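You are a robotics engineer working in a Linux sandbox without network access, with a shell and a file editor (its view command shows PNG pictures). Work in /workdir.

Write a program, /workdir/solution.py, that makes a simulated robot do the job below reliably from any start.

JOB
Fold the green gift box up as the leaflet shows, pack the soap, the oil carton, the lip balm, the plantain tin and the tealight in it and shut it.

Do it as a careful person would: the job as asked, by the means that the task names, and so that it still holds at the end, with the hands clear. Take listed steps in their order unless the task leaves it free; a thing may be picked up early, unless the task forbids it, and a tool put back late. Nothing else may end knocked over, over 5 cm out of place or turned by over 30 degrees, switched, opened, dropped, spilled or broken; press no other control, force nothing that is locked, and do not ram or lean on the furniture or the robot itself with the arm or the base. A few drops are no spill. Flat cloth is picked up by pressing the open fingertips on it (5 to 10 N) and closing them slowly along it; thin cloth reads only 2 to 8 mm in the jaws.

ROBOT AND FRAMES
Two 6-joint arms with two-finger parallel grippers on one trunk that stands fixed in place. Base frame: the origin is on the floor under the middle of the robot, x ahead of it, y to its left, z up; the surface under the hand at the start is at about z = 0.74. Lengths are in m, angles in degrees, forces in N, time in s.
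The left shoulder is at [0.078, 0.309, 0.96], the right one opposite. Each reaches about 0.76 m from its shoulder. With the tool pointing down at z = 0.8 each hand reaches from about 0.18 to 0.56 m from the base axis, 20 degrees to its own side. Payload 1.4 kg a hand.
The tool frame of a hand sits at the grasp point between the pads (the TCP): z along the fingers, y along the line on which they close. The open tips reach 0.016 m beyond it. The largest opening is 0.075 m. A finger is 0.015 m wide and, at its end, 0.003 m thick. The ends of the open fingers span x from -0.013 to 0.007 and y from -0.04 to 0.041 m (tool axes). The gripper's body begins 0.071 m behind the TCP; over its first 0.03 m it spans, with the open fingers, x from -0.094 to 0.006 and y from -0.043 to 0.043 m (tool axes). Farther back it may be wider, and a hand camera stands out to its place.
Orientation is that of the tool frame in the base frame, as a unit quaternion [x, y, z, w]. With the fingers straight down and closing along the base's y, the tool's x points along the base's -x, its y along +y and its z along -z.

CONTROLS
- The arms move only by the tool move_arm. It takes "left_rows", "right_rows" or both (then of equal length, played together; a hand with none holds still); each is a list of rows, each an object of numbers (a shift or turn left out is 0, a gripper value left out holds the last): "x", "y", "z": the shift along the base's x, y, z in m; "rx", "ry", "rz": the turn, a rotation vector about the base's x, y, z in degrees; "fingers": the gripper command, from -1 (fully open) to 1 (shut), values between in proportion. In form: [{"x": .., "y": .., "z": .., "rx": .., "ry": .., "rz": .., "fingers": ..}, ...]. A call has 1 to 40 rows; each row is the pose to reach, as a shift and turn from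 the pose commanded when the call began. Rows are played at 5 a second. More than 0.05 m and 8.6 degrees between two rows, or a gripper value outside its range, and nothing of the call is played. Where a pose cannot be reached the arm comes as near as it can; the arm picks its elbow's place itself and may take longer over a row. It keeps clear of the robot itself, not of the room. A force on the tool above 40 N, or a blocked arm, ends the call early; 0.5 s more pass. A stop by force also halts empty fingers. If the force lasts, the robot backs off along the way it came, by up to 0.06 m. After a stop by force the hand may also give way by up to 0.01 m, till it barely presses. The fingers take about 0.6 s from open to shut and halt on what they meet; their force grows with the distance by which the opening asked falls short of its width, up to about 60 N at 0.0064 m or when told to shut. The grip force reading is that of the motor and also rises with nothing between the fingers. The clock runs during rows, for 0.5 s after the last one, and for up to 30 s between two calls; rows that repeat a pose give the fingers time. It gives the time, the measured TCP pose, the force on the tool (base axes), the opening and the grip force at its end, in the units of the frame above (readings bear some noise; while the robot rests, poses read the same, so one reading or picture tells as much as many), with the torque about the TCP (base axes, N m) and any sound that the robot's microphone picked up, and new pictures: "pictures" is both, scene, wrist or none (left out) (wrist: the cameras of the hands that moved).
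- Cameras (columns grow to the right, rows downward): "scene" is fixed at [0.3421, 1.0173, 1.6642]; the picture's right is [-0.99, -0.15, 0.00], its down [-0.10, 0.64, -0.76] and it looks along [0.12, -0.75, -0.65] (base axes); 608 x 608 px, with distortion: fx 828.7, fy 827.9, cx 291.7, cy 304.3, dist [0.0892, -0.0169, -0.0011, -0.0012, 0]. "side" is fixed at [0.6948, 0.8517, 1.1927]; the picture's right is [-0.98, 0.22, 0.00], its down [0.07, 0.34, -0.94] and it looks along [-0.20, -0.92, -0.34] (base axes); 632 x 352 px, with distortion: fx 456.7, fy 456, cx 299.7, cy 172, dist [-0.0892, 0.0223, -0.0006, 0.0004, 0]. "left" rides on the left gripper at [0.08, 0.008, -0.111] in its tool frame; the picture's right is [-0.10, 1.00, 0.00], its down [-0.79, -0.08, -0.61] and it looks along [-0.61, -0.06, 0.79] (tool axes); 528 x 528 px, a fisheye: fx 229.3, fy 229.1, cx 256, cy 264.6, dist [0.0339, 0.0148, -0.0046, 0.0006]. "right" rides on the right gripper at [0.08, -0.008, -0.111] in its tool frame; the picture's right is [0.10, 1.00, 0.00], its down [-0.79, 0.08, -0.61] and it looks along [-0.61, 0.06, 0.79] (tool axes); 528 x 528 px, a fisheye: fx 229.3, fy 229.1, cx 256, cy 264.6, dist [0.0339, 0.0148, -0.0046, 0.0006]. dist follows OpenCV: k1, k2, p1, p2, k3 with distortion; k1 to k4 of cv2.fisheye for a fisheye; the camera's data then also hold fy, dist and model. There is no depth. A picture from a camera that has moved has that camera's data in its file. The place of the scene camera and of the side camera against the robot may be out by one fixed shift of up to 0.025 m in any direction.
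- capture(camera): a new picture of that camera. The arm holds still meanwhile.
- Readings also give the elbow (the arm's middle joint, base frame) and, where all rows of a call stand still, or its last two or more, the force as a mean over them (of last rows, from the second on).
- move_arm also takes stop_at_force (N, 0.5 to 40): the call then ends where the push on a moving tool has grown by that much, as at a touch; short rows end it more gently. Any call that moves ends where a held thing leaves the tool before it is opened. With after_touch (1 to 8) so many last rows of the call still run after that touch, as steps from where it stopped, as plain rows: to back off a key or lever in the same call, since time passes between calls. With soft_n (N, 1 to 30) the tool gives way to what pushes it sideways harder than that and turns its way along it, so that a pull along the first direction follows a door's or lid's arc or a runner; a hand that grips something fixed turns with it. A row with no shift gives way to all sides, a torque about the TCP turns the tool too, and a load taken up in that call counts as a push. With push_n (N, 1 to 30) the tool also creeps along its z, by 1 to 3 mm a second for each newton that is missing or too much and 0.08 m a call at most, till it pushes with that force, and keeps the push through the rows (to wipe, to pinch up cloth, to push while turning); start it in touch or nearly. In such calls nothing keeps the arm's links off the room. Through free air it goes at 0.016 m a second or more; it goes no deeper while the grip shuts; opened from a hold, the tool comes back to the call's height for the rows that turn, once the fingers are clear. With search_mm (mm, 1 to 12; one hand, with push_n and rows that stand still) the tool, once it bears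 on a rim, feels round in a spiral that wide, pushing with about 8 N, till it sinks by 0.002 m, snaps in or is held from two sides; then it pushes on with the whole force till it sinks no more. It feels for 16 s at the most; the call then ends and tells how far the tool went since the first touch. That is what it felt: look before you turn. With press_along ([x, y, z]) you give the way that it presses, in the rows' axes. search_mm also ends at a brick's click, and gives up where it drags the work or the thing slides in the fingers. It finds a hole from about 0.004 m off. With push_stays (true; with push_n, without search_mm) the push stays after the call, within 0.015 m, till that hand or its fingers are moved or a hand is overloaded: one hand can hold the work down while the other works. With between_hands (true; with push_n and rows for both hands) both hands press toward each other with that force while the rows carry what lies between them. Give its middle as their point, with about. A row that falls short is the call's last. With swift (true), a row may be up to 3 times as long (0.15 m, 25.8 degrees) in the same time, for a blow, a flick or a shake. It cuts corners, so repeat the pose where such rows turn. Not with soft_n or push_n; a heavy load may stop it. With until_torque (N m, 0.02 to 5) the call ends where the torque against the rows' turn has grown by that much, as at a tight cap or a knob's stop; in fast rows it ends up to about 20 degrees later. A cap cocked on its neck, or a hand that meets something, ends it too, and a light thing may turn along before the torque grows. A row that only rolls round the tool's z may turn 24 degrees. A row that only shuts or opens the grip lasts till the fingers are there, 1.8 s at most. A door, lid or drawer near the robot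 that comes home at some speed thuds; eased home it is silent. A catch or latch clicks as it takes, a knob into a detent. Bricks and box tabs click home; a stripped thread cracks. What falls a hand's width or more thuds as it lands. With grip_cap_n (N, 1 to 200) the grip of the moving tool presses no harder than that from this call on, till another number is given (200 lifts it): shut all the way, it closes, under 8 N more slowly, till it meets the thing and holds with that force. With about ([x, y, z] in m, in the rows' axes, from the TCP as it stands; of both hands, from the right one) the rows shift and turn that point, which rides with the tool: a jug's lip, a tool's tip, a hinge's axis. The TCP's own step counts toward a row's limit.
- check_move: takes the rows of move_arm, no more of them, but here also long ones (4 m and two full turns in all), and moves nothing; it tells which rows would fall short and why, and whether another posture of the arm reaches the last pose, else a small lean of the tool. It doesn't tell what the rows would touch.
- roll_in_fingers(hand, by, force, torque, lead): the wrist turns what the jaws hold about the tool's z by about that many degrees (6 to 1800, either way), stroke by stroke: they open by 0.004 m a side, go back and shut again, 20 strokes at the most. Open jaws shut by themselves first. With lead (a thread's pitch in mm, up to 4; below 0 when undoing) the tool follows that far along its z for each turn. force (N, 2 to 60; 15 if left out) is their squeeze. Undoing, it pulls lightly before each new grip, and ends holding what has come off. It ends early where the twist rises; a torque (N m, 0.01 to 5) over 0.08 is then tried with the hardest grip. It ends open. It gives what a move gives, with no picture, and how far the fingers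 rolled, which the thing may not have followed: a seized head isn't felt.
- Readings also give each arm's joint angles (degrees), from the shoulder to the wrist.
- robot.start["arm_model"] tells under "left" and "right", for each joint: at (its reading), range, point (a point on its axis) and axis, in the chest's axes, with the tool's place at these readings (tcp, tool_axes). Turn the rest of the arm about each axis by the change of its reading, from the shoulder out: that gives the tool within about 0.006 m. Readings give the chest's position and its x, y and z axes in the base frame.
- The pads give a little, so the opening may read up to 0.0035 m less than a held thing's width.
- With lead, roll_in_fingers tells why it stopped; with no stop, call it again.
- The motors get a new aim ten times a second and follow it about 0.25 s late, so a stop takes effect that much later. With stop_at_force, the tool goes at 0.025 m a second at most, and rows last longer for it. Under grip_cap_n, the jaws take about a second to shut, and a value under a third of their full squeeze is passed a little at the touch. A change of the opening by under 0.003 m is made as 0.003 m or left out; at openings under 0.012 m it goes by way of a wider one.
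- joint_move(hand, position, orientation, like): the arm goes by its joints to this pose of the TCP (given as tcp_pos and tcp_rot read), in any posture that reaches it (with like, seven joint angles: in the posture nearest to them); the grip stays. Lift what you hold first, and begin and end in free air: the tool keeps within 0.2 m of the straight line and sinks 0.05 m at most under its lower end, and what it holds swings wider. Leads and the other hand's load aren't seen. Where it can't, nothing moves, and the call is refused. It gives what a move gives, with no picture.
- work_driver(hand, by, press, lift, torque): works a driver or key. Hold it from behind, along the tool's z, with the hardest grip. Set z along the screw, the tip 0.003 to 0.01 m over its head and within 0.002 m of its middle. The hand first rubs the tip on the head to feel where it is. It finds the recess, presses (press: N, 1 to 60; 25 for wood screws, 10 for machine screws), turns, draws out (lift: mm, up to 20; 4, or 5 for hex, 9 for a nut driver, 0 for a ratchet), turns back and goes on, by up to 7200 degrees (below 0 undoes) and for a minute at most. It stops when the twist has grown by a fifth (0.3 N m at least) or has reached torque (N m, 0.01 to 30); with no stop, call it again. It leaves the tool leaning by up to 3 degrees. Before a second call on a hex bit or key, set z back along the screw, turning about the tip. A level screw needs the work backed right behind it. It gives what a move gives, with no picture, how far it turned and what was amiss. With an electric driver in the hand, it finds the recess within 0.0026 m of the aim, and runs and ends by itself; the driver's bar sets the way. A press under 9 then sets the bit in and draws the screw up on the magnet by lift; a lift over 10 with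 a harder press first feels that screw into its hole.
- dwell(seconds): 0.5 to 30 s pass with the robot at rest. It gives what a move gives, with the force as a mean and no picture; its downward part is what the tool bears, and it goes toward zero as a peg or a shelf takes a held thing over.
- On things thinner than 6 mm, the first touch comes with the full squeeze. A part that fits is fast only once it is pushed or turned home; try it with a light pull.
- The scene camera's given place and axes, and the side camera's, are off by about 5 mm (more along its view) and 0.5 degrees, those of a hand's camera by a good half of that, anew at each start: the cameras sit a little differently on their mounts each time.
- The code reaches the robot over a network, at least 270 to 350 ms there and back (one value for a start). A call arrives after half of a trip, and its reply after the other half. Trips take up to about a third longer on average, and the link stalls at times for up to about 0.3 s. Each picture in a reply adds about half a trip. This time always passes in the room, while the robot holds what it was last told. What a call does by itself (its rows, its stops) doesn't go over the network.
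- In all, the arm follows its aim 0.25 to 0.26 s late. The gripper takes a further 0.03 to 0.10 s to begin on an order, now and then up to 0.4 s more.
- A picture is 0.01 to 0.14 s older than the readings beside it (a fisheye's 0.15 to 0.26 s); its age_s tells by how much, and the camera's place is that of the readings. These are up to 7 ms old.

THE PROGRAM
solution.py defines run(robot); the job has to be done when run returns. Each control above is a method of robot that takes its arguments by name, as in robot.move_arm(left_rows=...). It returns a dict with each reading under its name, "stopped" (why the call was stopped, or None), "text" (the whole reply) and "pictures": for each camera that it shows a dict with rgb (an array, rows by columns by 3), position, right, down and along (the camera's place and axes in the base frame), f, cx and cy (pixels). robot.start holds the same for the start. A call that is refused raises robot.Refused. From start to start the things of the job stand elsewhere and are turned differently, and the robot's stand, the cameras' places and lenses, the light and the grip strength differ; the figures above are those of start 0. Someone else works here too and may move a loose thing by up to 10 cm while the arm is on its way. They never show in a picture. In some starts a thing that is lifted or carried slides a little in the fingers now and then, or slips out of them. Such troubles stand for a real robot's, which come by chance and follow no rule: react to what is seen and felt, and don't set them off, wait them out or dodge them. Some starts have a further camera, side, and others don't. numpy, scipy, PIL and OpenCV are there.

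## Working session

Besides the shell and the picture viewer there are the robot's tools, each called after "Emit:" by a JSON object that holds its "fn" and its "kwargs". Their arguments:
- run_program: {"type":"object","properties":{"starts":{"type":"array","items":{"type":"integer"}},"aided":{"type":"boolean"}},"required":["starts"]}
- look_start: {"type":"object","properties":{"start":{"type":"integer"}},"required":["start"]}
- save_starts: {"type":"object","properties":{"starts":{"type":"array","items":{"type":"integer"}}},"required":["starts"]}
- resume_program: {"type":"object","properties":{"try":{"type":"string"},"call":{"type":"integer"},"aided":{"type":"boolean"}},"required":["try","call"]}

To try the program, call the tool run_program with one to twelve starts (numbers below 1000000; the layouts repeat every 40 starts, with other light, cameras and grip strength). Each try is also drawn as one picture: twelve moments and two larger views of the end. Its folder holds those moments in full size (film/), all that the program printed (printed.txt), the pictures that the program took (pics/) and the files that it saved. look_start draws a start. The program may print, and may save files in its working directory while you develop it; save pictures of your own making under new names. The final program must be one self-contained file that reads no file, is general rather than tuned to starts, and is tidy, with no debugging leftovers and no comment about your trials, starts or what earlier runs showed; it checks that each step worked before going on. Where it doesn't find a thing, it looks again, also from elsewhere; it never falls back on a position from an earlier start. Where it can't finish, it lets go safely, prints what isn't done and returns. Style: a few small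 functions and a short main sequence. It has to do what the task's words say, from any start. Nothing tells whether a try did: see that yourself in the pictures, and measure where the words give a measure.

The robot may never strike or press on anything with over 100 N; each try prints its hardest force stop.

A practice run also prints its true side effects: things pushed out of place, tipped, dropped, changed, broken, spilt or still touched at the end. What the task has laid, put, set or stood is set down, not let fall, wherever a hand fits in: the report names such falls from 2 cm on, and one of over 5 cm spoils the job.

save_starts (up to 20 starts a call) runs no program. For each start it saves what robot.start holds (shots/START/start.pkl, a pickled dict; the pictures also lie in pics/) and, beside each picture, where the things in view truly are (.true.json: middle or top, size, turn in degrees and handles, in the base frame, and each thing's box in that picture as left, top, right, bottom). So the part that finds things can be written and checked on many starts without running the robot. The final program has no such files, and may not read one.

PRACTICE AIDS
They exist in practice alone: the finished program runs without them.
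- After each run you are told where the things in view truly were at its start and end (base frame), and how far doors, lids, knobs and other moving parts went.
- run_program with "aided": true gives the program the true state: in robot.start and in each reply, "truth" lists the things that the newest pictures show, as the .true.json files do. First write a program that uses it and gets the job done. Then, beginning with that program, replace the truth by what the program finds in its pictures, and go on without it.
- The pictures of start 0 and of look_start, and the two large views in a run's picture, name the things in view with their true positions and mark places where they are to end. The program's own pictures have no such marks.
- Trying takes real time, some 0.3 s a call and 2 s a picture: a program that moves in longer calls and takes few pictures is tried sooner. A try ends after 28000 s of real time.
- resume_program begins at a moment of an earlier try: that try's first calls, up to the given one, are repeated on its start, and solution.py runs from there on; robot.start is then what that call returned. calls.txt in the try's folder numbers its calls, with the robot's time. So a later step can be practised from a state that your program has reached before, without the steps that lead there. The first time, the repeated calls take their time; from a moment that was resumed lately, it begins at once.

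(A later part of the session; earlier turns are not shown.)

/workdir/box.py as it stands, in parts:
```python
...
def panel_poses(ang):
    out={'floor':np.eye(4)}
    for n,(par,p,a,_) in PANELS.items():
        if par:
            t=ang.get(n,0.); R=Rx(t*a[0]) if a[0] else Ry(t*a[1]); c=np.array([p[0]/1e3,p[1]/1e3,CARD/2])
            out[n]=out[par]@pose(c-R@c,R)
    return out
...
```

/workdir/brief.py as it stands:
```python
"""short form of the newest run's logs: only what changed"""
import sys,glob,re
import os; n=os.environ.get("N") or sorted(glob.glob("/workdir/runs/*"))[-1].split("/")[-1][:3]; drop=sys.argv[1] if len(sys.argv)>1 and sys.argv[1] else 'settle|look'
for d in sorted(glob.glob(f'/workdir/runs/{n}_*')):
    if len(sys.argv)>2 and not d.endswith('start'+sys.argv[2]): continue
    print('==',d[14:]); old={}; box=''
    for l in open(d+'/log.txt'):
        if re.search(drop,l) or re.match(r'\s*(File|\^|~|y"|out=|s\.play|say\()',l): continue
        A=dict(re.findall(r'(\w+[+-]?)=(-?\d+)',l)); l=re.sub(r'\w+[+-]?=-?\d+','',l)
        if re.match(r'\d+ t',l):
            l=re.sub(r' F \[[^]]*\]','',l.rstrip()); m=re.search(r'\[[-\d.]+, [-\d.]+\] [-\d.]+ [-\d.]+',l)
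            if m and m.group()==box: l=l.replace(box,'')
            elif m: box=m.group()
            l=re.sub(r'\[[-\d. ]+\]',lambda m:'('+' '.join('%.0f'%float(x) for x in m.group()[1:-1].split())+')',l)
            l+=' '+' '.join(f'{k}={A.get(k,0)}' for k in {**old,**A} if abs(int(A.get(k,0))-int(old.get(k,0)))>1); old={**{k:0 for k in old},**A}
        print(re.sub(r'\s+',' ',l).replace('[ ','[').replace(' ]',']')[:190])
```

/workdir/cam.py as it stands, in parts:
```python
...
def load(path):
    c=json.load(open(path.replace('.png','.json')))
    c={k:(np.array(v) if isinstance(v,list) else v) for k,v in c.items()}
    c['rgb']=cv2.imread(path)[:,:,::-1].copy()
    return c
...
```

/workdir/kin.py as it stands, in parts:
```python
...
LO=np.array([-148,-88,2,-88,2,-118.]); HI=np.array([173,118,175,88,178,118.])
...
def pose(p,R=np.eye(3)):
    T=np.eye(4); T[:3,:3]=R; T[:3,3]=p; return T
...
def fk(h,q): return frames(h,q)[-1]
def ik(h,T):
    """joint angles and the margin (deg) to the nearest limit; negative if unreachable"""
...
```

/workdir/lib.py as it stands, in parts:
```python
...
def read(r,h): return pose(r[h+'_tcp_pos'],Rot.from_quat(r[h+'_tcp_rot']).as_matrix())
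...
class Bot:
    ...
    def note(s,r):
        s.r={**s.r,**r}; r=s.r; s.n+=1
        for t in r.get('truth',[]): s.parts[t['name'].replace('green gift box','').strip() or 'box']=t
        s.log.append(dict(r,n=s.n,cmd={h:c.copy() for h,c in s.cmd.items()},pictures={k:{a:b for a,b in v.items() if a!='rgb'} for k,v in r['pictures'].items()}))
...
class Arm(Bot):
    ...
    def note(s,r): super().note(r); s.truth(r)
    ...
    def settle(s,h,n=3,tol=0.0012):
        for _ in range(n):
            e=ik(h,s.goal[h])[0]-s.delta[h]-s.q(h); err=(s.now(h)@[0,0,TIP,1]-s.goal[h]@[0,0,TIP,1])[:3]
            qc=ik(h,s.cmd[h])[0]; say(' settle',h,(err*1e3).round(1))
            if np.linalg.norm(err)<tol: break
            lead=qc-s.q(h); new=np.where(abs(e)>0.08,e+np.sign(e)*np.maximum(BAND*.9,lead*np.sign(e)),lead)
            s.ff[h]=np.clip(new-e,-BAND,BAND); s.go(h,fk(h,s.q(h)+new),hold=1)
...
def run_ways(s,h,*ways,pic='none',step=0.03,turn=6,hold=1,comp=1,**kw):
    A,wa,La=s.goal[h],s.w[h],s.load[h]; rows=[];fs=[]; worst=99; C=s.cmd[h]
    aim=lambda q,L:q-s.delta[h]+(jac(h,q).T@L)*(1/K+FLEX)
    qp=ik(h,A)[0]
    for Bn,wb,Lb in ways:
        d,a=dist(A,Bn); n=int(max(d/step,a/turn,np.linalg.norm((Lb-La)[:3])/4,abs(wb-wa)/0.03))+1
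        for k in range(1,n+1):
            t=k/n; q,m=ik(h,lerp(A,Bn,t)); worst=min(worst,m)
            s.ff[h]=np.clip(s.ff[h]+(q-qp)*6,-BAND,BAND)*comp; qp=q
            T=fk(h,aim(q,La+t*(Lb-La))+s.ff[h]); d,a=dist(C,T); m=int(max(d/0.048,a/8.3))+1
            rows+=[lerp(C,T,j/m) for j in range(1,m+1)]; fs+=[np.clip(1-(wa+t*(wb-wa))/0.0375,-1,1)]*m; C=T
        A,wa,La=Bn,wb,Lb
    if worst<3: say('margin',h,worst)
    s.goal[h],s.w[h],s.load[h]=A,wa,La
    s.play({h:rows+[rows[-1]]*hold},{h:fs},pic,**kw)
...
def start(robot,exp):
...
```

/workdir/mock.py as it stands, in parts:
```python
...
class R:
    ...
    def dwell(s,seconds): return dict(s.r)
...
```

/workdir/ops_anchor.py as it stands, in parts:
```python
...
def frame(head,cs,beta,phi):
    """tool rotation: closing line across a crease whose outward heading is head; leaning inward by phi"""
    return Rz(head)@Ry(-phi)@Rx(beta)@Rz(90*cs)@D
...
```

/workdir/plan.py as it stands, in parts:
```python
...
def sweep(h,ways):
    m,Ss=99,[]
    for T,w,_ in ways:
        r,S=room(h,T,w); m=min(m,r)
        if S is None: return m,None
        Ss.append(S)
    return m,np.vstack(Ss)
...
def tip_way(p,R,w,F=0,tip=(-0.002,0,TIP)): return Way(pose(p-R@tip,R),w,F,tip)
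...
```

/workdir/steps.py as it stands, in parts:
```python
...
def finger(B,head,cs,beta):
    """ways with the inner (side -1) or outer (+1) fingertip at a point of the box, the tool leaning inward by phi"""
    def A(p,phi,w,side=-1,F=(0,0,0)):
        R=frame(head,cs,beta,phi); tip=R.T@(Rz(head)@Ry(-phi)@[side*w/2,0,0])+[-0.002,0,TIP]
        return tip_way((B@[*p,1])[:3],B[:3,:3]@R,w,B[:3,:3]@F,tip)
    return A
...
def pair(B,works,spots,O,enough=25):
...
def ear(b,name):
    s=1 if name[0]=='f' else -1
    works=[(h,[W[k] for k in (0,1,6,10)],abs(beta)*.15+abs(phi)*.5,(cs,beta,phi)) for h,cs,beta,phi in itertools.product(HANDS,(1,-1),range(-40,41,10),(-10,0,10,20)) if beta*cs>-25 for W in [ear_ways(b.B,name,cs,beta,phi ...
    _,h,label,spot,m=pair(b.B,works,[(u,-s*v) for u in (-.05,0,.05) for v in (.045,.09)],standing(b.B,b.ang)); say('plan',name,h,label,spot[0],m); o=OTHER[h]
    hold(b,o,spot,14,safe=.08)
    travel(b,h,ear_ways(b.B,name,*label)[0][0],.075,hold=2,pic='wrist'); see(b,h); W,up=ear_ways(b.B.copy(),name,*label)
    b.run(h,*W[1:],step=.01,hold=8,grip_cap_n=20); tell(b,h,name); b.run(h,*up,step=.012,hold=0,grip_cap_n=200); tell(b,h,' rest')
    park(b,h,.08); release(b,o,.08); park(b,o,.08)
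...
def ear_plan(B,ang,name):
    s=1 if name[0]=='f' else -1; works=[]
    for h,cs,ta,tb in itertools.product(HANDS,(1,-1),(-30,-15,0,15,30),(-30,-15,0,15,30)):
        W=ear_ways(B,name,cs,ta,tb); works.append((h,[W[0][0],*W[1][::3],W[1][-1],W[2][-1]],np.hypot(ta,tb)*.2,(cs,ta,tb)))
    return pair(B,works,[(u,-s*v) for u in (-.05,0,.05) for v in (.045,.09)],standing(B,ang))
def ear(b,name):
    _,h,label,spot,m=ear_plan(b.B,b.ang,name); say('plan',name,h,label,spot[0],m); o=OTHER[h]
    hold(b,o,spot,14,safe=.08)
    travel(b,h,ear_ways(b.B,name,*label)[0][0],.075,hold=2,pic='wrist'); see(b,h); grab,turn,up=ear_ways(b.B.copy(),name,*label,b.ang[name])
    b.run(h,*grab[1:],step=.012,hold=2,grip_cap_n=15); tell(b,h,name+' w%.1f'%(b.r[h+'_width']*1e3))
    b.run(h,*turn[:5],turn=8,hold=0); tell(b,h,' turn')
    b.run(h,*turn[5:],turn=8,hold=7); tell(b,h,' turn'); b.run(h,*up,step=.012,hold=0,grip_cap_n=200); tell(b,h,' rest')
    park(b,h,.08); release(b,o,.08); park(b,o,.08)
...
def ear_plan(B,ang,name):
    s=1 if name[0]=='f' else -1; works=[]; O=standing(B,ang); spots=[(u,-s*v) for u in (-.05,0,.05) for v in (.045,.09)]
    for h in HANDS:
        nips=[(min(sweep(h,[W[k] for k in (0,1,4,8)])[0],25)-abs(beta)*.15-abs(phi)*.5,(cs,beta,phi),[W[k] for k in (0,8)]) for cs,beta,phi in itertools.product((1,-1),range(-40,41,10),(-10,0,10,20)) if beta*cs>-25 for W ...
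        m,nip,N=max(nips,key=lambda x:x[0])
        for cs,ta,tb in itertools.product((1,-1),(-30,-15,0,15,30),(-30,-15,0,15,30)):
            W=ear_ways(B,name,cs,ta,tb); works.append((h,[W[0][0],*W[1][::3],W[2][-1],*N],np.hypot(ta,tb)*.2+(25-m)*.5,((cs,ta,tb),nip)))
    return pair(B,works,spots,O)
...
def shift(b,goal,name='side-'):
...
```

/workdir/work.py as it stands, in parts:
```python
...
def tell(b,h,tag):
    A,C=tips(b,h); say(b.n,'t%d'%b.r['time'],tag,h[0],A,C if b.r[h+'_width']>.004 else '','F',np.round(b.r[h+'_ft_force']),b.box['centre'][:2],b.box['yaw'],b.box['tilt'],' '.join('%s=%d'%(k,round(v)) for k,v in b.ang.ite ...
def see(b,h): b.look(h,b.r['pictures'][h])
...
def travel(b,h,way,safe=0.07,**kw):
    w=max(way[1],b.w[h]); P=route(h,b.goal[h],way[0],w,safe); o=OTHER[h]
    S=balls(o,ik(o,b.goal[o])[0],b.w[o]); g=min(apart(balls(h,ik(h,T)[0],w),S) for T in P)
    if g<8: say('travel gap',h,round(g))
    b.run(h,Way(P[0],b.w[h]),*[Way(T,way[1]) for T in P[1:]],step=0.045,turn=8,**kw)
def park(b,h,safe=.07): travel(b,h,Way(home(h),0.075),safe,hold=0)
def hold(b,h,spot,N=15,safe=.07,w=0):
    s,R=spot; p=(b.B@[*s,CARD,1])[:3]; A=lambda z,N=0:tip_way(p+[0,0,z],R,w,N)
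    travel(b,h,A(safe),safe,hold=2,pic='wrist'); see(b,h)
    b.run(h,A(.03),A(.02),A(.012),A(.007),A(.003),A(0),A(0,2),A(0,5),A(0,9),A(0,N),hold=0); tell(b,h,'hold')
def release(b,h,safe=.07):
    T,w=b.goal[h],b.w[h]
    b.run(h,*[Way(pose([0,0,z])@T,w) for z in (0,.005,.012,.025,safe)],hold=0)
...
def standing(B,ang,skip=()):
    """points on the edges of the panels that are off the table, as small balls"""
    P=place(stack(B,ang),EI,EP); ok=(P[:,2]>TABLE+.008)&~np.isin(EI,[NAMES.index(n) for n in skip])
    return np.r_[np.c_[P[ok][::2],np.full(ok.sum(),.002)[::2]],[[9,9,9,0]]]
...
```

```bash
cd /workdir; sed -n '11,25p;191,210p;328,368p;383,395p' steps.py
```

```text
def grip(B,mid,head,cs,beta):
    out=Rz(head)@[1,0,0]
    def A(x,z,phi,w,side,Ni=0,No=0,H=0,ask=None):
        R=frame(head,cs,beta,phi); tp=lambda g:R.T@(Rz(head)@Ry(-phi)@[g*w/2,0,0])+[-0.002,0,TIP]
        p=(B@[*(np.array([*mid,z])+out*x),1])[:3]; Rw=B[:3,:3]@R; T=pose(p-Rw@tp(side),Rw)
        return T,w if ask is None else ask,Way(T,w,Ni,tp(-1))[2]+Way(T,w,B[:3,:3]@(-H*out-[0,0,No]),tp(1))[2]
    return A
def first_lift(b,h,A,L,d=.006,N=17,No=13,lean=45):
    w=L+d; p0=-np.degrees(CARD/w); x=L-.003; xa=x-w
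    b.run(h,A(L+.006,.02,-9,w,1),A(L+.006,.008,-9,w,1),step=.012,hold=0,grip_cap_n=200); b.settle(h,1)
    b.run(h,A(L+.006,.004,-9,w,1),A(L+.006,0,-9,w,1),A(L+.006,0,-9,w,1,0,3),*[A(y,0,-9,w,1,0,3,2) for y in (L+.003,L,x)],A(x,0,-6,w,1,0,3),A(x,0,p0,w,1,0,3),A(x,0,p0,w,1,N*.55,No),hold=0); b.w[h]=0
    b.run(h,A(xa,CARD,p0,w,-1,N*.55,No,ask=0),hold=1,grip_cap_n=8)
    b.run(h,A(xa,CARD,p0,w,-1,N,0,ask=0),*[A(xa,CARD,p,w-.002,-1,N,ask=0) for p in np.linspace(p0,lean,8)[1:]],turn=8,hold=1)
    tell(b,h,' lift w%.1f g%.1f'%(b.r[h+'_width']*1e3,b.r[h+'_gripper_force'])); b.w[h]=b.r[h+'_width']
    return xa
def shift(b,goal,name='side-'):
    g=1 if name[-1]=='+' else -1
    def ways(B,cs,beta):
        A=finger(B,90-90*g,cs,beta); th=b.ang[name]
        return lambda z,w:A((g*(.1015+z/np.tan(np.radians(th))),0,z),0,w,0)
    _,h,cs,beta=max((min(25,sweep(h,[ways(B,cs,beta)(z,.03) for B in (b.B,goal) for z in (.025,.08)])[0])-abs(beta)*.2,h,cs,beta) for h in HANDS for cs in (1,-1) for beta in range(-20,21,10))
    say('shift',h,cs,beta,round(_))
    travel(b,h,ways(b.B,cs,beta)(.075,.04),.075,hold=2,pic='wrist'); see(b,h); B=b.B.copy(); A=ways(B,cs,beta)
    b.run(h,A(.025,.04),A(.025,.012),A(.025,0),step=.012,hold=3,grip_cap_n=15); tell(b,h,'pinch w%.1f'%(b.r[h+'_width']*1e3))
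    b.run(h,ways(goal,cs,beta)(.027,0),step=.008,turn=3,hold=1); b.settle(h,1); A=ways(goal,cs,beta)
    b.run(h,A(.026,.015),A(.026,.03),A(.075,.04),step=.012,hold=2,grip_cap_n=200,pic='wrist'); see(b,h); tell(b,h,'moved'); park(b,h,.08)
def ear_ways(B,name,cs,tau,e0,top=150,r=.036,z=.028):
    g,s=(1 if name[-1]=='+' else -1),(1 if name[0]=='f' else -1); A=pinch(B,name,(g*(.1015+z),s*(.0632+r)),90+90*g,cs)
    at=lambda e,w=0,back=0,th=84:A({name:e,'side'+name[-1]:th},w,tau,back)
    return [at(e0,.05,.045,80),at(e0,.05,0,80),at(e0,.02,0,80),at(e0,0,0,80)],[at(e) for e in np.linspace(e0,top,12)[1:]],[at(120),at(100,.004),at(90,.02),at(90,.02,.04)]
def ear_plan(B,ang,name):
    s=1 if name[0]=='f' else -1; works=[]
    for h,cs,tau,e0 in itertools.product(HANDS,(1,-1),range(-20,21,10),(0,10,20,30)):
        W=ear_ways(B,name,cs,tau,e0); works.append((h,[W[0][0],W[0][1],*W[1][1::3],W[2][-1]],abs(tau)*.2+e0*.3,(cs,tau,e0)))
    return pair(B,works,[(u,v) for u in (-.05,0,.05) for v in ((-.14,-.18) if s>0 else (.105,.14))],standing(B,ang))
def crease(b,name,rest=85,top=165,lean=45):
    _,head,L,_=CREASES[name]; _,h,mid,cs,beta,r=best_stroke(b.B,b.ang,name,lean); say('plan',name,h,mid,cs,beta,round(r))
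    if r<3: return
    if b.goal[OTHER[h]][2,3]<.93: park(b,OTHER[h])
    travel(b,h,anchor(b.B,mid,head,cs,beta)(.025,0,.075,z=.06),hold=2,pic='wrist')
    for k in range(8):
        see(b,h); th=b.ang[name]+(b.ang['inner'] if name=='top' else 0); tell(b,h,' rest')
        if th>=rest: return
        A=grip(b.B.copy(),mid,head,cs,beta)
        try:
            if th<9:
                xa=first_lift(b,h,A,L); up=[A(xa,CARD,lean,.075,-1,12),A(xa,CARD,lean-8,.075,-1,4),A(xa,.008,20,.075,-1),A(xa,.02,10,.075,-1)]
            else: up=squash(b,h,A,L,th,top)
            b.run(h,*up,A(-.03,L+.015,0,.075,-1),turn=8,hold=2,pic='wrist',grip_cap_n=200)
        except Exception as e:
            say('fail',str(e)[:60],str(b.r['stopped'])[:60]); resync(b,h); travel(b,h,A(-.03,L+.015,0,.075,-1),hold=2,pic='wrist')
def ear_ways(B,name,cs,tau,e0,now=0,side=84,top=150,r=.036,z=.028):
    g,s=(1 if name[-1]=='+' else -1),(1 if name[0]=='f' else -1); A=pinch(B,name,(g*(.1015+z),s*(.0632+r)),90+90*g,cs)
    at=lambda e,w=0,back=0,th=84:A({name:e,'side'+name[-1]:th},w,tau,back)
    off=at(now,th=side)[0][:3,3]-at(e0)[0][:3,3]; over=lambda w,back=0,k=1:Way(pose(k*off)@at(e0,w,back)[0],w)
    return [over(.055,.045),over(.055),over(.025,0,.6),at(e0)],[at(e) for e in np.linspace(e0,top,12)[1:]],[at(120),at(100,.004),at(90,.02),at(90,.02,.04)]
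def ear(b,name):
    _,h,label,spot,m=ear_plan(b.B,b.ang,name); say('plan',name,h,label,spot[0],m); o=OTHER[h]; label=(*label,b.ang[name],b.ang['side'+name[-1]])
    hold(b,o,spot,14,safe=.08)
    travel(b,h,ear_ways(b.B,name,*label)[0][0],.075,hold=2,pic='wrist'); see(b,h); grab,turn,up=ear_ways(b.B.copy(),name,*label)
    b.run(h,*grab[1:],step=.012,hold=2,grip_cap_n=15); tell(b,h,name+' w%.1f'%(b.r[h+'_width']*1e3))
    b.run(h,*turn,turn=8,hold=8); tell(b,h,' turn'); b.run(h,*up,step=.012,turn=8,hold=0,grip_cap_n=200); tell(b,h,' rest')
    park(b,h,.08); release(b,o,.08); park(b,o,.08)
def raise_ways(B,cs,tau,u,t0=0):
    A=pinch(B,'inner',(u,.152),-90,cs); at=lambda f,t,w=0,back=0:A({'front':f,'top':t*.6,'inner':t*.4},w,tau,back); W=.03
    T=at(0,42,W)[0]; low=min((T@[-.002,g*W/2,TIP,1] for g in (1,-1)),key=lambda p:p[2]); off=T[:3,3]-low[:3]
    scoop=lambda v,z,N=0:Way(pose((B@[u,v,z,1])[:3]+off,T[:3,:3]),W,N)
    return [scoop(.188,.05),scoop(.188,.008),scoop(.188,.002),scoop(.186,.001,3),scoop(.16,.001,3),at(5,37,W),at(7,35,.012),at(7,35)],[at(f,t,0,.002) for f,t in ((15,30),(30,25),(45,20),(60,18),(80,15))],[at(60,15),at(45,15),at(45,15,.01),at(45,15,.04),at(45,15,.04,.04)]
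def front_up(b):
    _,h,label,spot,m=front_plans(b.B,b.ang)[0]; say('plan front',h,label,spot[0],m); o=OTHER[h]
    hold(b,o,spot,16,safe=.08)
    travel(b,h,raise_ways(b.B,*label)[0][0],.06,hold=2,pic='wrist'); see(b,h); grab,turn,up=raise_ways(b.B.copy(),*label)
    b.run(h,*grab[1:5],step=.01,hold=0)
    b.run(h,*grab[5:],step=.012,hold=2,grip_cap_n=15); tell(b,h,'pinch w%.1f'%(b.r[h+'_width']*1e3))
    b.run(h,*turn,step=.012,hold=7); tell(b,h,' turn'); b.run(h,*up,step=.012,hold=0,grip_cap_n=200); tell(b,h,' rest')
    park(b,h,.12); release(b,o,.08); park(b,o,.08)
def squash(b,h,A,L,th,top,N=19,lean=45,cap=10):
    s=L*sind(th); d=min(.069-L*cosd(th),.9*L); w0=min(.075,d+L*cosd(th)+.012); a=lambda phi,w,n=N,z=CARD:A(-d,z,phi,w,-1,n)
    b.run(h,a(0,w0,0,s+.015),a(0,w0,0,.011),step=.012,hold=0,grip_cap_n=200); b.settle(h,1)
    ways=[a(0,w0,0,.007),a(0,w0,0),a(0,w0,2),a(0,w0)]
    for phi in np.linspace(0,lean,8):
        rho=np.degrees(np.arcsin(min((s+d*sind(phi))/L,1))); ways.append(a(phi,d*cosd(phi)+L*cosd(rho)-.003))
    w1=d*cosd(lean)+L*cosd(rho)-.003; w2,t=gap_at(d,L,lean,top)
    b.run(h,*ways[:5],turn=8,hold=2,grip_cap_n=cap); tell(b,h,' grip w%.1f g%.1f'%(b.r[h+'_width']*1e3,b.r[h+'_gripper_force']))
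    b.run(h,*ways[5:9],turn=8,hold=1); tell(b,h,' half w%.1f g%.1f'%(b.r[h+'_width']*1e3,b.r[h+'_gripper_force']))
    b.run(h,*ways[9:],turn=8,hold=1); tell(b,h,' lean w%.1f g%.1f'%(b.r[h+'_width']*1e3,b.r[h+'_gripper_force']))
    b.run(h,*[a(lean,w) for w in np.linspace(w1,w2,7)[1:]],turn=8,hold=2)
    tell(b,h,' squash d%.0f to%d w%.1f/%.1f g%.1f'%(d*1e3,t,b.r[h+'_width']*1e3,w2*1e3,b.r[h+'_gripper_force']))
    return [a(lean,.075,12),a(lean-8,.075,4),a(20,.075,0,.008),a(10,.075,0,.02)]
```

```bash
cd /workdir; cat >> steps.py <<'E'
def on(ang,panel,u,v,z=CARD/2): return (panel_poses(ang)[panel]@[u,v,z,1])[:3]
def back_up(b,h='right',top=78):
    o=OTHER[h]
    def ways(B,phi=0):
        A=finger(B,0,1,0)
        def at(th,w=0,back=0):
            g=np.interp(th,[0,30,top],[0,0,top-50]); R=frame(0,1,-g,phi)
            p=on({'back':th,'wing-':90},'wing-',-.097-.02,-.2)-R[:,2]*back
            return tip_way((B@[*p,1])[:3],B[:3,:3]@R,w)
        return at
    at=ways(b.B); r=pair(b.B,[(h,[at(t) for t in (0,30,55,top)],0,0)],[(u,v) for u in (0,.05) for v in (0,.02)],standing(b.B,b.ang)); say(r[0],r[3:] and (r[3][0],r[4]))
    hold(b,o,r[3],18,safe=.08)
    travel(b,h,at(0,.035,.05),.075,hold=2,pic='wrist'); see(b,h); at=ways(b.B.copy())
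    b.run(h,at(0,.035),at(0,.015),at(0),step=.012,hold=2,grip_cap_n=10); tell(b,h,'pinch w%.1f'%(b.r[h+'_width']*1e3))
    for part in ((10,20,30),(40,50,60),(70,top)): b.run(h,*map(at,part),step=.015,hold=2); tell(b,h,'lead')
    b.run(h,*map(at,(65,50,42)),at(42,.02),at(42,.03),at(42,.03,.06),step=.015,hold=1,grip_cap_n=200,pic='scene'); tell(b,h,'rest')
def shut(b,h='right'):
    o=OTHER[h]; B=b.B.copy()
    def at(th,lid=0,back=0,N=0,s=.105,lean=None):
        lean=np.interp(lid,[30,90],[45,25]) if lean is None else lean
        return finger(B,-90,1,0)(on({'back':th,'lid':lid},'lid',0,-.1157-s,-back),-lean,0,1,(0,0,-N))
    say('room',sweep(h,[at(30,back=.03),at(90),at(90,45),at(90,90)])[0])
    th=b.ang['back']; T=at(th-6,back=.025,s=.14)
    travel(b,h,(pose([0,-.03,.02])@T[0],0,T[2]),.18,hold=1); b.run(h,T,at(th-6,back=.02),step=.015,hold=1); tell(b,h,'behind')
    for part in (((45,0),(60,0)),((75,0),(90,5)),((92,15),(92,30))): b.run(h,*[at(*p) for p in part],step=.015,hold=2,pic='scene'); tell(b,h,'push')
    release(b,o,.06); T=b.goal[o]; b.run(o,Way(pose([0,.06,0])@T,0),hold=0)
    def tuck(v,z): return finger(B,90,-1,0)((0,v,z),-40,0,-1)
    b.run(o,tuck(.095,.075),hold=0); b.settle(o,1)
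    for part in (((91,45),(91,58)),((91,66),)): b.run(h,*[at(*p) for p in part],step=.01,hold=1); b.settle(h,1); tell(b,h,'down')
    b.run(o,tuck(.07,.072),tuck(.052,.072),step=.008,hold=1); b.settle(o,2); b.cap('scene'); tell(b,o,'tuck')
    for l in (72,78): b.run(h,at(91,l,N=2),step=.006,hold=1); b.settle(h,1); tell(b,h,'down')
    b.run(o,tuck(.09,.08),hold=0); park(b,o,.08)
    for l,N in ((84,3),(90,5),(90,12)): b.run(h,at(91,l,N=N),step=.006,hold=2); tell(b,h,'down')
    release(b,h,.08); park(b,h,.12); b.cap('scene'); tell(b,h,'end'); b.note(b.robot.dwell(seconds=10)); b.cap('scene'); tell(b,h,'end')
E
cat > solution.py <<'E'
import sys; sys.path.insert(0,'/workdir')
from steps import *
def run(robot): start(robot,exp)
def exp(b):
    park(b,'left',.1); release(b,'right',.08); park(b,'right',.08)
    shift(b,pose([.385,0,TABLE],Rz(0))); ear(b,'bear+'); b.cap('scene'); tell(b,'left','ear')
    back_up(b); shut(b)
E
tail -1 runs/060_start34/calls.txt
```

```text
310 1020.1 s move_arm
```

Emit:
{"fn": "resume_program", "kwargs": {"try": "060_start34", "call": 310, "aided": true}}

```text
start 34: the program ran to its end; ended at 1037 s after 4 calls; force stops 0; side effects: none; picture: runs/061_start34/film.png
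truly, at the start (base frame, m): green gift box middle [0.405, 0.019, 0.741], turned 167.0 degrees; soap middle [0.338, 0.381, 0.75], turned -9.0 degrees; green gift box inside top [0.405, 0.017, 0.743], turned 167.0 degrees; oil carton middle [0.383, -0.374, 0.751], turned -83.0 degrees; lip balm middle [0.336, -0.292, 0.751], turned 177.0 degrees; plantain tin middle [0.372, 0.285, 0.749], turned -25.0 degrees; tealight middle [0.435, 0.294, 0.748], turned -90.0 degrees; green gift box right back ear middle [0.262, -0.04, 0.741], turned to 0.0 degrees (shut 90.0, open 0.0); green gift box right lid wing middle [0.251, -0.13, 0.741], turned to 0.0 degrees (shut 90.0, open 0.0); green gift box right front ear middle [0.304, 0.138, 0.741], turned to -0.0 degrees (shut 90.0, open 0.0); green gift box back wall middle [0.384, -0.07, 0.741], turned to -0.0 degrees (shut 90.0, open 0.0); green gift box right side middle [0.282, 0.048, 0.741], turned to 0.0 degrees (shut 90.0, open 0.0); green gift box lid middle [0.364, -0.154, 0.741], turned to 0.0 degrees (shut 90.0, open 0.0); green gift box wall top middle [0.433, 0.134, 0.741], turned to -0.0 degrees (shut 90.0, open 0.0); green gift box front wall middle [0.426, 0.107, 0.741], turned to -0.0 degrees (shut 90.0, open 0.0); green gift box inner wall middle [0.439, 0.161, 0.741], turned to 0.0 degrees (shut 90.0, open 0.0)
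truly, at the end (base frame, m): green gift box middle [0.405, -0.006, 0.741], turned 175.0 degrees; soap middle [0.338, 0.381, 0.75], turned -9.0 degrees; green gift box inside top [0.404, -0.008, 0.743], turned 175.0 degrees; oil carton middle [0.383, -0.374, 0.751], turned -83.0 degrees; lip balm middle [0.337, -0.308, 0.751], turned 178.0 degrees; plantain tin middle [0.372, 0.285, 0.749], turned -25.0 degrees; tealight middle [0.435, 0.294, 0.748], turned -90.0 degrees; green gift box wall top middle [0.41, 0.057, 0.791], turned to 81.5 degrees (shut 90.0, open 0.0); green gift box inner wall middle [0.41, 0.054, 0.767], turned to 97.6 degrees (shut 90.0, open 0.0); green gift box front wall middle [0.41, 0.061, 0.766], turned to 89.5 degrees (shut 90.0, open 0.0); green gift box right side middle [0.303, 0.003, 0.766], turned to 88.8 degrees (shut 90.0, open 0.0); green gift box right back ear middle [0.324, -0.067, 0.767], turned to 80.8 degrees (shut 90.0, open 0.0); green gift box left side middle [0.506, -0.015, 0.766], turned to 88.7 degrees (shut 90.0, open 0.0); green gift box back wall middle [0.397, -0.097, 0.742], turned to 0.2 degrees (shut 90.0, open 0.0); green gift box left back ear middle [0.503, -0.105, 0.766], turned to -9.4 degrees (shut 90.0, open 0.0); green gift box right lid wing middle [0.291, -0.177, 0.76], turned to 86.4 degrees (shut 90.0, open 0.0)
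truly, parts that move: green gift box right back ear turns from 90 (shut) to 0 (open) degrees: 0 at the start, 0 to 80.8 on the way, 80.8 at the end; green gift box right lid wing turns from 90 (shut) to 0 (open) degrees: 0 at the start, 0 to 86.4 on the way, 86.4 at the end; green gift box right front ear turns from 90 (shut) to 0 (open) degrees: -0 at the start, -0 to -0 on the way, -0 at the end; green gift box back wall turns from 90 (shut) to 0 (open) degrees: -0 at the start, -0.1 to 1.6 on the way, 0.2 at the end; green gift box right side turns from 90 (shut) to 0 (open) degrees: 0 at the start, 0 to 91.4 on the way, 88.8 at the end; green gift box lid turns from 90 (shut) to 0 (open) degrees: 0 at the start, -0.3 to 0 on the way, -0.2 at the end; green gift box wall top turns from 90 (shut) to 0 (open) degrees: -0 at the start, -0 to 98.7 on the way, 81.5 at the end; green gift box front wall turns from 90 (shut) to 0 (open) degrees: -0 at the start, -0 to 90.2 on the way, 89.5 at the end
```

```bash
cd /workdir; python3 brief.py | sed 's/ e(.*) o([^)]*)//' | cut -c1-220
```

```text
== 061_start34
resumed /workdir/runs/060_start34/snaps.pkl 312 
shift right -1 0 25 
NOTE 316 ['right hand out of reach, approached as far as the arm can: row 20 (row 20: joint 4 at its end (1 is at the shoulder); short by 0.023 m and 4.0 degrees)'] 
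STOP 316 None 
Exception: stop 
 
```

```bash
cd /workdir; cat > solution.py <<'E'
import sys; sys.path.insert(0,'/workdir')
from steps import *
def run(robot): start(robot,exp)
def exp(b):
    r=ear_plan(b.B,b.ang,'bear+'); say(r[0],r[1:3],r[4:])
    if r[0]>-8: ear(b,'bear+'); b.cap('scene'); tell(b,'left','ear')
    back_up(b); shut(b)
E
tail -5 runs/061_start34/calls.txt
```

```text
310 1020.1 s move_arm
311 1024.3 s move_arm
312 1027.1 s move_arm
313 1031.4 s move_arm
314 1036.4 s move_arm
```

Emit:
{"fn": "resume_program", "kwargs": {"try": "061_start34", "call": 313, "aided": true}}

```text
start 34: the program ran to its end; ended at 1045 s after 3 calls; force stops 0; side effects: none; picture: runs/062_start34/film.png
truly, at the start (base frame, m): green gift box middle [0.405, 0.019, 0.741], turned 167.0 degrees; soap middle [0.338, 0.381, 0.75], turned -9.0 degrees; green gift box inside top [0.405, 0.017, 0.743], turned 167.0 degrees; oil carton middle [0.383, -0.374, 0.751], turned -83.0 degrees; lip balm middle [0.336, -0.292, 0.751], turned 177.0 degrees; plantain tin middle [0.372, 0.285, 0.749], turned -25.0 degrees; tealight middle [0.435, 0.294, 0.748], turned -90.0 degrees; green gift box right back ear middle [0.262, -0.04, 0.741], turned to 0.0 degrees (shut 90.0, open 0.0); green gift box right lid wing middle [0.251, -0.13, 0.741], turned to 0.0 degrees (shut 90.0, open 0.0); green gift box right front ear middle [0.304, 0.138, 0.741], turned to -0.0 degrees (shut 90.0, open 0.0); green gift box back wall middle [0.384, -0.07, 0.741], turned to -0.0 degrees (shut 90.0, open 0.0); green gift box right side middle [0.282, 0.048, 0.741], turned to 0.0 degrees (shut 90.0, open 0.0); green gift box lid middle [0.364, -0.154, 0.741], turned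 to 0.0 degrees (shut 90.0, open 0.0); green gift box wall top middle [0.433, 0.134, 0.741], turned to -0.0 degrees (shut 90.0, open 0.0); green gift box front wall middle [0.426, 0.107, 0.741], turned to -0.0 degrees (shut 90.0, open 0.0); green gift box inner wall middle [0.439, 0.161, 0.741], turned to 0.0 degrees (shut 90.0, open 0.0)
truly, at the end (base frame, m): green gift box middle [0.405, -0.006, 0.741], turned 175.0 degrees; soap middle [0.338, 0.381, 0.75], turned -9.0 degrees; green gift box inside top [0.404, -0.008, 0.743], turned 175.0 degrees; oil carton middle [0.383, -0.374, 0.751], turned -83.0 degrees; lip balm middle [0.337, -0.308, 0.751], turned 178.0 degrees; plantain tin middle [0.372, 0.285, 0.749], turned -25.0 degrees; tealight middle [0.435, 0.294, 0.748], turned -90.0 degrees; green gift box right front ear middle [0.337, 0.064, 0.767], turned to 89.6 degrees (shut 90.0, open 0.0); green gift box front wall middle [0.41, 0.061, 0.766], turned to 89.5 degrees (shut 90.0, open 0.0); green gift box inner wall middle [0.41, 0.054, 0.767], turned to 97.6 degrees (shut 90.0, open 0.0); green gift box wall top middle [0.41, 0.057, 0.791], turned to 81.5 degrees (shut 90.0, open 0.0); green gift box right side middle [0.303, 0.003, 0.766], turned to 88.8 degrees (shut 90.0, open 0.0); green gift box right back ear middle [0.324, -0.067, 0.767], turned to 80.8 degrees (shut 90.0, open 0.0); green gift box left side middle [0.506, -0.015, 0.766], turned to 88.7 degrees (shut 90.0, open 0.0); green gift box back wall middle [0.397, -0.097, 0.742], turned to 0.2 degrees (shut 90.0, open 0.0); green gift box lid flap middle [0.384, -0.245, 0.762], turned to 85.4 degrees (shut 90.0, open 0.0)
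truly, parts that move: green gift box right back ear turns from 90 (shut) to 0 (open) degrees: 0 at the start, 0 to 80.8 on the way, 80.8 at the end; green gift box right lid wing turns from 90 (shut) to 0 (open) degrees: 0 at the start, 0 to 86.4 on the way, 86.4 at the end; green gift box right front ear turns from 90 (shut) to 0 (open) degrees: -0 at the start, -0 to 89.6 on the way, 89.6 at the end; green gift box back wall turns from 90 (shut) to 0 (open) degrees: -0 at the start, -0 to 0.2 on the way, 0.2 at the end; green gift box right side turns from 90 (shut) to 0 (open) degrees: 0 at the start, 0 to 88.8 on the way, 88.8 at the end; green gift box lid turns from 90 (shut) to 0 (open) degrees: 0 at the start, -0.2 to 0 on the way, -0.2 at the end; green gift box wall top turns from 90 (shut) to 0 (open) degrees: -0 at the start, -0 to 81.5 on the way, 81.5 at the end; green gift box front wall turns from 90 (shut) to 0 (open) degrees: -0 at the start, -0 to 89.5 on the way, 89.5 at the end
```

```bash
cd /workdir; python3 brief.py | sed 's/ e(.*) o([^)]*)//' | cut -c1-220
```

```text
== 062_start34
resumed /workdir/runs/061_start34/snaps.pkl 315 
18.126483603576617 ('right', (-1, -10, 0)) ((20, 46, 20),) 
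plan bear+ right (-1, -10, 0) (-0.05, 0.14) (20, 46, 20) 
317 t1041 hold l (-57 139 2) [0.405, -0.006] 175.0 0 bear-=81 wing-=86 fear-=90 side-=89 top=82 front=90 inner=98 flap=85 wing+=90 bear+=-9 side+=89 fear+=90
NOTE 318 ['right hand out of reach, approached as far as the arm can: row 9 (row 9: joint 4 at its end (1 is at the shoulder); short by 0.018 m and 5.0 degrees)'] 
STOP 318 None 
Exception: stop 
 
```

```bash
cd /workdir; python3 - <<'E'
s=open('lib.py').read()
s=s.replace("T=fk(h,aim(q,La+t*(Lb-La))+s.ff[h])","T=fk(h,np.clip(aim(q,La+t*(Lb-La))+s.ff[h],LO+1.5,HI-1.5))")
open('lib.py','w').write(s)
s=open('steps.py').read()
s=s.replace("((-.14,-.18) if s>0 else (.105,.14))],standing(B,ang))\ndef crease","((-.14,-.18) if s>0 else (.105,.14) if ang['front']<20 else (.03,))],standing(B,ang))\ndef crease")
open('steps.py','w').write(s)
E
grep -c "front'\]<20" steps.py; sed -n '206,210p' steps.py | cut -c1-50; sed -i "210s/(.105,.14))/(.105,.14) if ang['front']<20 else (.03,))/" steps.py; sed -n '210p' steps.py
```

```text
0
def ear_plan(B,ang,name):
    s=1 if name[0]=='f' else -1; works=[]
    for h,cs,tau,e0 in itertools.product(HANDS,(1,
        W=ear_ways(B,name,cs,tau,e0); works.append
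    return pair(B,works,[(u,v) for u in (-.05,0,.0
    return pair(B,works,[(u,v) for u in (-.05,0,.05) for v in ((-.14,-.18) if s>0 else (.105,.14) if ang['front']<20 else (.03,))],standing(B,ang))
```

Emit:
{"fn": "resume_program", "kwargs": {"try": "061_start34", "call": 313, "aided": true}}

```text
start 34: the program ran to its end; ended at 1046 s after 3 calls; force stops 0; side effects: gift box is still touched; picture: runs/063_start34/film.png
truly, at the start (base frame, m): green gift box middle [0.405, 0.019, 0.741], turned 167.0 degrees; soap middle [0.338, 0.381, 0.75], turned -9.0 degrees; green gift box inside top [0.405, 0.017, 0.743], turned 167.0 degrees; oil carton middle [0.383, -0.374, 0.751], turned -83.0 degrees; lip balm middle [0.336, -0.292, 0.751], turned 177.0 degrees; plantain tin middle [0.372, 0.285, 0.749], turned -25.0 degrees; tealight middle [0.435, 0.294, 0.748], turned -90.0 degrees; green gift box right back ear middle [0.262, -0.04, 0.741], turned to 0.0 degrees (shut 90.0, open 0.0); green gift box right lid wing middle [0.251, -0.13, 0.741], turned to 0.0 degrees (shut 90.0, open 0.0); green gift box right front ear middle [0.304, 0.138, 0.741], turned to -0.0 degrees (shut 90.0, open 0.0); green gift box back wall middle [0.384, -0.07, 0.741], turned to -0.0 degrees (shut 90.0, open 0.0); green gift box right side middle [0.282, 0.048, 0.741], turned to 0.0 degrees (shut 90.0, open 0.0); green gift box lid middle [0.364, -0.154, 0.741], turned to 0.0 degrees (shut 90.0, open 0.0); green gift box wall top middle [0.433, 0.134, 0.741], turned to -0.0 degrees (shut 90.0, open 0.0); green gift box front wall middle [0.426, 0.107, 0.741], turned to -0.0 degrees (shut 90.0, open 0.0); green gift box inner wall middle [0.439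, 0.161, 0.741], turned to 0.0 degrees (shut 90.0, open 0.0)
truly, at the end (base frame, m): green gift box middle [0.411, -0.01, 0.741], turned 175.0 degrees; soap middle [0.338, 0.381, 0.75], turned -9.0 degrees; green gift box inside top [0.41, -0.011, 0.743], turned 175.0 degrees; oil carton middle [0.383, -0.374, 0.751], turned -83.0 degrees; lip balm middle [0.337, -0.308, 0.751], turned 178.0 degrees; plantain tin middle [0.372, 0.285, 0.749], turned -25.0 degrees; tealight middle [0.435, 0.294, 0.748], turned -90.0 degrees; green gift box right side middle [0.309, 0.0, 0.766], turned to 88.8 degrees (shut 90.0, open 0.0); green gift box inner wall middle [0.416, 0.05, 0.767], turned to 97.6 degrees (shut 90.0, open 0.0); green gift box front wall middle [0.417, 0.057, 0.766], turned to 89.5 degrees (shut 90.0, open 0.0); green gift box wall top middle [0.417, 0.054, 0.791], turned to 81.5 degrees (shut 90.0, open 0.0); green gift box right back ear middle [0.33, -0.07, 0.767], turned to 80.8 degrees (shut 90.0, open 0.0); green gift box back wall middle [0.402, -0.1, 0.742], turned to 0.1 degrees (shut 90.0, open 0.0); green gift box left side middle [0.512, -0.019, 0.766], turned to 88.8 degrees (shut 90.0, open 0.0); green gift box left back ear middle [0.508, -0.109, 0.766], turned to -9.4 degrees (shut 90.0, open 0.0); green gift box right lid wing middle [0.296, -0.18, 0.76], turned to 86.4 degrees (shut 90.0, open 0.0)
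truly, parts that move: green gift box right back ear turns from 90 (shut) to 0 (open) degrees: 0 at the start, 0 to 80.8 on the way, 80.8 at the end; green gift box right lid wing turns from 90 (shut) to 0 (open) degrees: 0 at the start, 0 to 86.4 on the way, 86.4 at the end; green gift box right front ear turns from 90 (shut) to 0 (open) degrees: -0 at the start, -0 to 89.6 on the way, 89.6 at the end; green gift box back wall turns from 90 (shut) to 0 (open) degrees: -0 at the start, -0 to 0.2 on the way, 0.1 at the end; green gift box right side turns from 90 (shut) to 0 (open) degrees: 0 at the start, 0 to 88.8 on the way, 88.8 at the end; green gift box lid turns from 90 (shut) to 0 (open) degrees: 0 at the start, -0.2 to 0 on the way, -0.2 at the end; green gift box wall top turns from 90 (shut) to 0 (open) degrees: -0 at the start, -0 to 81.5 on the way, 81.5 at the end; green gift box front wall turns from 90 (shut) to 0 (open) degrees: -0 at the start, -0 to 89.5 on the way, 89.5 at the end
```

```bash
cd /workdir; python3 brief.py | sed 's/ e(.*) o([^)]*)//' | cut -c1-220
```

```text
== 063_start34
resumed /workdir/runs/061_start34/snaps.pkl 315 
3.3631525937257427 ('right', (-1, -10, 0)) ((20, 9, 7),) 
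plan bear+ right (-1, -10, 0) (-0.05, 0.03) (20, 9, 7) 
317 t1043 hold l (-58 32 5) [0.41, -0.01] 175.0 0 bear-=81 wing-=86 fear-=90 side-=89 top=82 front=90 inner=98 flap=85 wing+=90 bear+=-9 side+=89 fear+=90
NOTE 318 ['right hand out of reach, approached as far as the arm can: row 8 (row 8: joint 4 at its end (1 is at the shoulder); short by 0.005 m and 2.0 degrees)'] 
STOP 318 None 
Exception: stop 
 
```

```bash
cd /workdir; python3 - <<'E'
import pickle,numpy as np
from lib import *
S=pickle.load(open('shots/34/start.pkl','rb')); print([(j['range']) for j in S['arm_model']['right']['joints']] if 'joints' in S['arm_model']['right'] else S['arm_model']['right'])
print({k:v for k,v in S.items() if 'chest' in k})
L=pickle.load(open('runs/063_start34/log.pkl','rb'))
for r in L[-2:]: print(r['right_joint angles'],ik('right',read(r,'right')),ik('right',r['cmd']['right'])); 
print(L[-1]['text'][-700:])
import collections
print([ (np.round(pickle.load(open(f'shots/{k}/start.pkl','rb'))['chest position'],3).tolist()) for k in range(0,40,5)])
E
```

```text
{'at': [43.07, 14.28, 0.0, 87.65, 77.72, 90.06, 42.41], 'range': [[-148.0, 173.0], [-88.0, 118.0], [0.0, 0.0], [2.0, 175.0], [-88.0, 88.0], [2.0, 178.0], [-118.0, 118.0]], 'point': [[0.06, -0.3, -0.0409], [0.0746, -0.2863, 0.0], [0.0746, -0.2863, 0.0], [0.1222, -0.2419, 0.2558], [0.3064, -0.0697, 0.2639], [0.3356, -0.0424, 0.1902], [0.3069, -0.0693, 0.1546]], 'axis': [[0.0, 0.0, 1.0], [-0.6829, 0.7306, 0.0], [0.0, 0.0, 0.0], [-0.6829, 0.7306, 0.0], [-0.6829, 0.7306, 0.0], [-0.7305, -0.6828, -0.0062], [0.0052, 0.0035, -1.0]], 'slides': [False, False, False, False, False, False, False], 'tcp': [0.2636, -0.0693, 0.0234], 'tool_axes': [[-0.9999, -0.0115, -0.0053], [-0.0115, 0.9999, 0.0034], [0.0052, 0.0035, -1.0]]}
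{'chest position': [-0.0, -0.0, 0.9601], 'chest axes': [[1.0, -0.0004, 0.0], [0.0004, 1.0, 0.0], [0.0, 0.0, 1.0]]}
[-31.0, 9.2, 0.0, 87.3, 76.9, 74.7, -0.1] (array([-31.0316,   9.1992,  87.2952,  76.9946,  74.6869,  -0.1733]), np.float64(11.005361203333436)) (array([-34.9855,   6.8955,  99.4815,  70.675 ,  87.7205,  -5.3846]), np.float64(17.324957461597123))
[-17.5, 33.4, 0.0, 58.6, 86.6, 69.3, -18.6] (array([-17.524 ,  33.4087,  58.5947,  86.5994,  69.3206, -18.55  ]), np.float64(1.400628098277238)) (array([ 20.6631,  64.2605,  43.0938,  73.7428,  75.0122, -65.2067]), np.float64(14.257178712674005))
_elbow: [0.164, 0.1791, 1.184]
right_tcp_pos: [0.4326, -0.3698, 0.9963]
right_tcp_rot: [-0.011, 0.984, 0.167, 0.067]
right_ft_force: [-9.7, 3.7, -3.9]
right_moment: [-0.11, -0.03, -0.07]
right_width: 0.0545
right_gripper_force: 0.2
right_joint angles: [-17.5, 33.4, 0.0, 58.6, 86.6, 69.3, -18.6]
right_elbow: [0.2179, -0.35, 1.18]
right hand out of reach, approached as far as the arm can: row 8 (row 8: joint 4 at its end (1 is at the shoulder); short by 0.005 m and 2.0 degrees)
right joints allow a turn about the tool's z of: [140.0, -100.0]
chest position: [-0.0004, -0.0, 0.9601]
chest axes: [[1.0, 0.0, 0.0004], [0.0, 1.0, -0.0001], [-0.0004, 0.0001, 1.0]]
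stops so far: 2, the hardest at 40 N
[[0.0, -0.0, 0.96], [0.0, -0.0, 0.96], [-0.0, 0.0, 0.96], [0.0, 0.0, 0.96], [-0.0, -0.0, 0.96], [-0.0, 0.0, 0.96], [0.0, -0.0, 0.96], [0.0, 0.0, 0.96]]
```

```bash
cd /workdir; sed -i 's/LO+1.5,HI-1.5/LO+4,HI-4/' lib.py
```

```text
(no output)
```

Emit:
{"fn": "resume_program", "kwargs": {"try": "061_start34", "call": 313, "aided": true}}

```text
start 34: the program ran to its end; ended at 1046 s after 3 calls; force stops 0; side effects: gift box is still touched; picture: runs/064_start34/film.png
truly, at the start (base frame, m): green gift box middle [0.405, 0.019, 0.741], turned 167.0 degrees; soap middle [0.338, 0.381, 0.75], turned -9.0 degrees; green gift box inside top [0.405, 0.017, 0.743], turned 167.0 degrees; oil carton middle [0.383, -0.374, 0.751], turned -83.0 degrees; lip balm middle [0.336, -0.292, 0.751], turned 177.0 degrees; plantain tin middle [0.372, 0.285, 0.749], turned -25.0 degrees; tealight middle [0.435, 0.294, 0.748], turned -90.0 degrees; green gift box right back ear middle [0.262, -0.04, 0.741], turned to 0.0 degrees (shut 90.0, open 0.0); green gift box right lid wing middle [0.251, -0.13, 0.741], turned to 0.0 degrees (shut 90.0, open 0.0); green gift box right front ear middle [0.304, 0.138, 0.741], turned to -0.0 degrees (shut 90.0, open 0.0); green gift box back wall middle [0.384, -0.07, 0.741], turned to -0.0 degrees (shut 90.0, open 0.0); green gift box right side middle [0.282, 0.048, 0.741], turned to 0.0 degrees (shut 90.0, open 0.0); green gift box lid middle [0.364, -0.154, 0.741], turned to 0.0 degrees (shut 90.0, open 0.0); green gift box wall top middle [0.433, 0.134, 0.741], turned to -0.0 degrees (shut 90.0, open 0.0); green gift box front wall middle [0.426, 0.107, 0.741],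 turned to -0.0 degrees (shut 90.0, open 0.0); green gift box inner wall middle [0.439, 0.161, 0.741], turned to 0.0 degrees (shut 90.0, open 0.0)
truly, at the end (base frame, m): green gift box middle [0.41, -0.009, 0.741], turned 175.0 degrees; soap middle [0.338, 0.381, 0.75], turned -9.0 degrees; green gift box inside top [0.409, -0.011, 0.743], turned 175.0 degrees; oil carton middle [0.383, -0.374, 0.751], turned -83.0 degrees; lip balm middle [0.337, -0.308, 0.751], turned 178.0 degrees; plantain tin middle [0.372, 0.285, 0.749], turned -25.0 degrees; tealight middle [0.435, 0.294, 0.748], turned -90.0 degrees; green gift box right side middle [0.308, 0.001, 0.766], turned to 88.8 degrees (shut 90.0, open 0.0); green gift box inner wall middle [0.415, 0.051, 0.767], turned to 97.6 degrees (shut 90.0, open 0.0); green gift box front wall middle [0.416, 0.058, 0.766], turned to 89.5 degrees (shut 90.0, open 0.0); green gift box wall top middle [0.415, 0.054, 0.791], turned to 81.5 degrees (shut 90.0, open 0.0); green gift box right back ear middle [0.329, -0.069, 0.767], turned to 80.8 degrees (shut 90.0, open 0.0); green gift box back wall middle [0.401, -0.1, 0.742], turned to 0.2 degrees (shut 90.0, open 0.0); green gift box left side middle [0.511, -0.018, 0.766], turned to 88.8 degrees (shut 90.0, open 0.0); green gift box left back ear middle [0.507, -0.109, 0.766], turned to -9.4 degrees (shut 90.0, open 0.0); green gift box right lid wing middle [0.295, -0.179, 0.76], turned to 86.4 degrees (shut 90.0, open 0.0)
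truly, parts that move: green gift box right back ear turns from 90 (shut) to 0 (open) degrees: 0 at the start, 0 to 80.8 on the way, 80.8 at the end; green gift box right lid wing turns from 90 (shut) to 0 (open) degrees: 0 at the start, 0 to 86.4 on the way, 86.4 at the end; green gift box right front ear turns from 90 (shut) to 0 (open) degrees: -0 at the start, -0 to 89.6 on the way, 89.6 at the end; green gift box back wall turns from 90 (shut) to 0 (open) degrees: -0 at the start, -0 to 0.2 on the way, 0.2 at the end; green gift box right side turns from 90 (shut) to 0 (open) degrees: 0 at the start, 0 to 88.8 on the way, 88.8 at the end; green gift box lid turns from 90 (shut) to 0 (open) degrees: 0 at the start, -0.2 to 0 on the way, -0.2 at the end; green gift box wall top turns from 90 (shut) to 0 (open) degrees: -0 at the start, -0 to 81.5 on the way, 81.5 at the end; green gift box front wall turns from 90 (shut) to 0 (open) degrees: -0 at the start, -0 to 89.5 on the way, 89.5 at the end
```

```bash
cd /workdir; python3 brief.py | sed 's/ e(.*) o([^)]*)//' | cut -c1-220
```

```text
== 064_start34
resumed /workdir/runs/061_start34/snaps.pkl 315 
3.3631525937257427 ('right', (-1, -10, 0)) ((20, 9, 7),) 
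plan bear+ right (-1, -10, 0) (-0.05, 0.03) (20, 9, 7) 
317 t1043 hold l (-56 31 5) [0.409, -0.009] 175.0 0 bear-=81 wing-=86 fear-=90 side-=89 top=82 front=90 inner=98 flap=85 wing+=90 bear+=-9 side+=89 fear+=90
NOTE 318 ['right hand out of reach, approached as far as the arm can: row 9 (row 9: joint 4 at its end (1 is at the shoulder); short by 0.018 m and 5.0 degrees)'] 
STOP 318 None 
Exception: stop 
 
```

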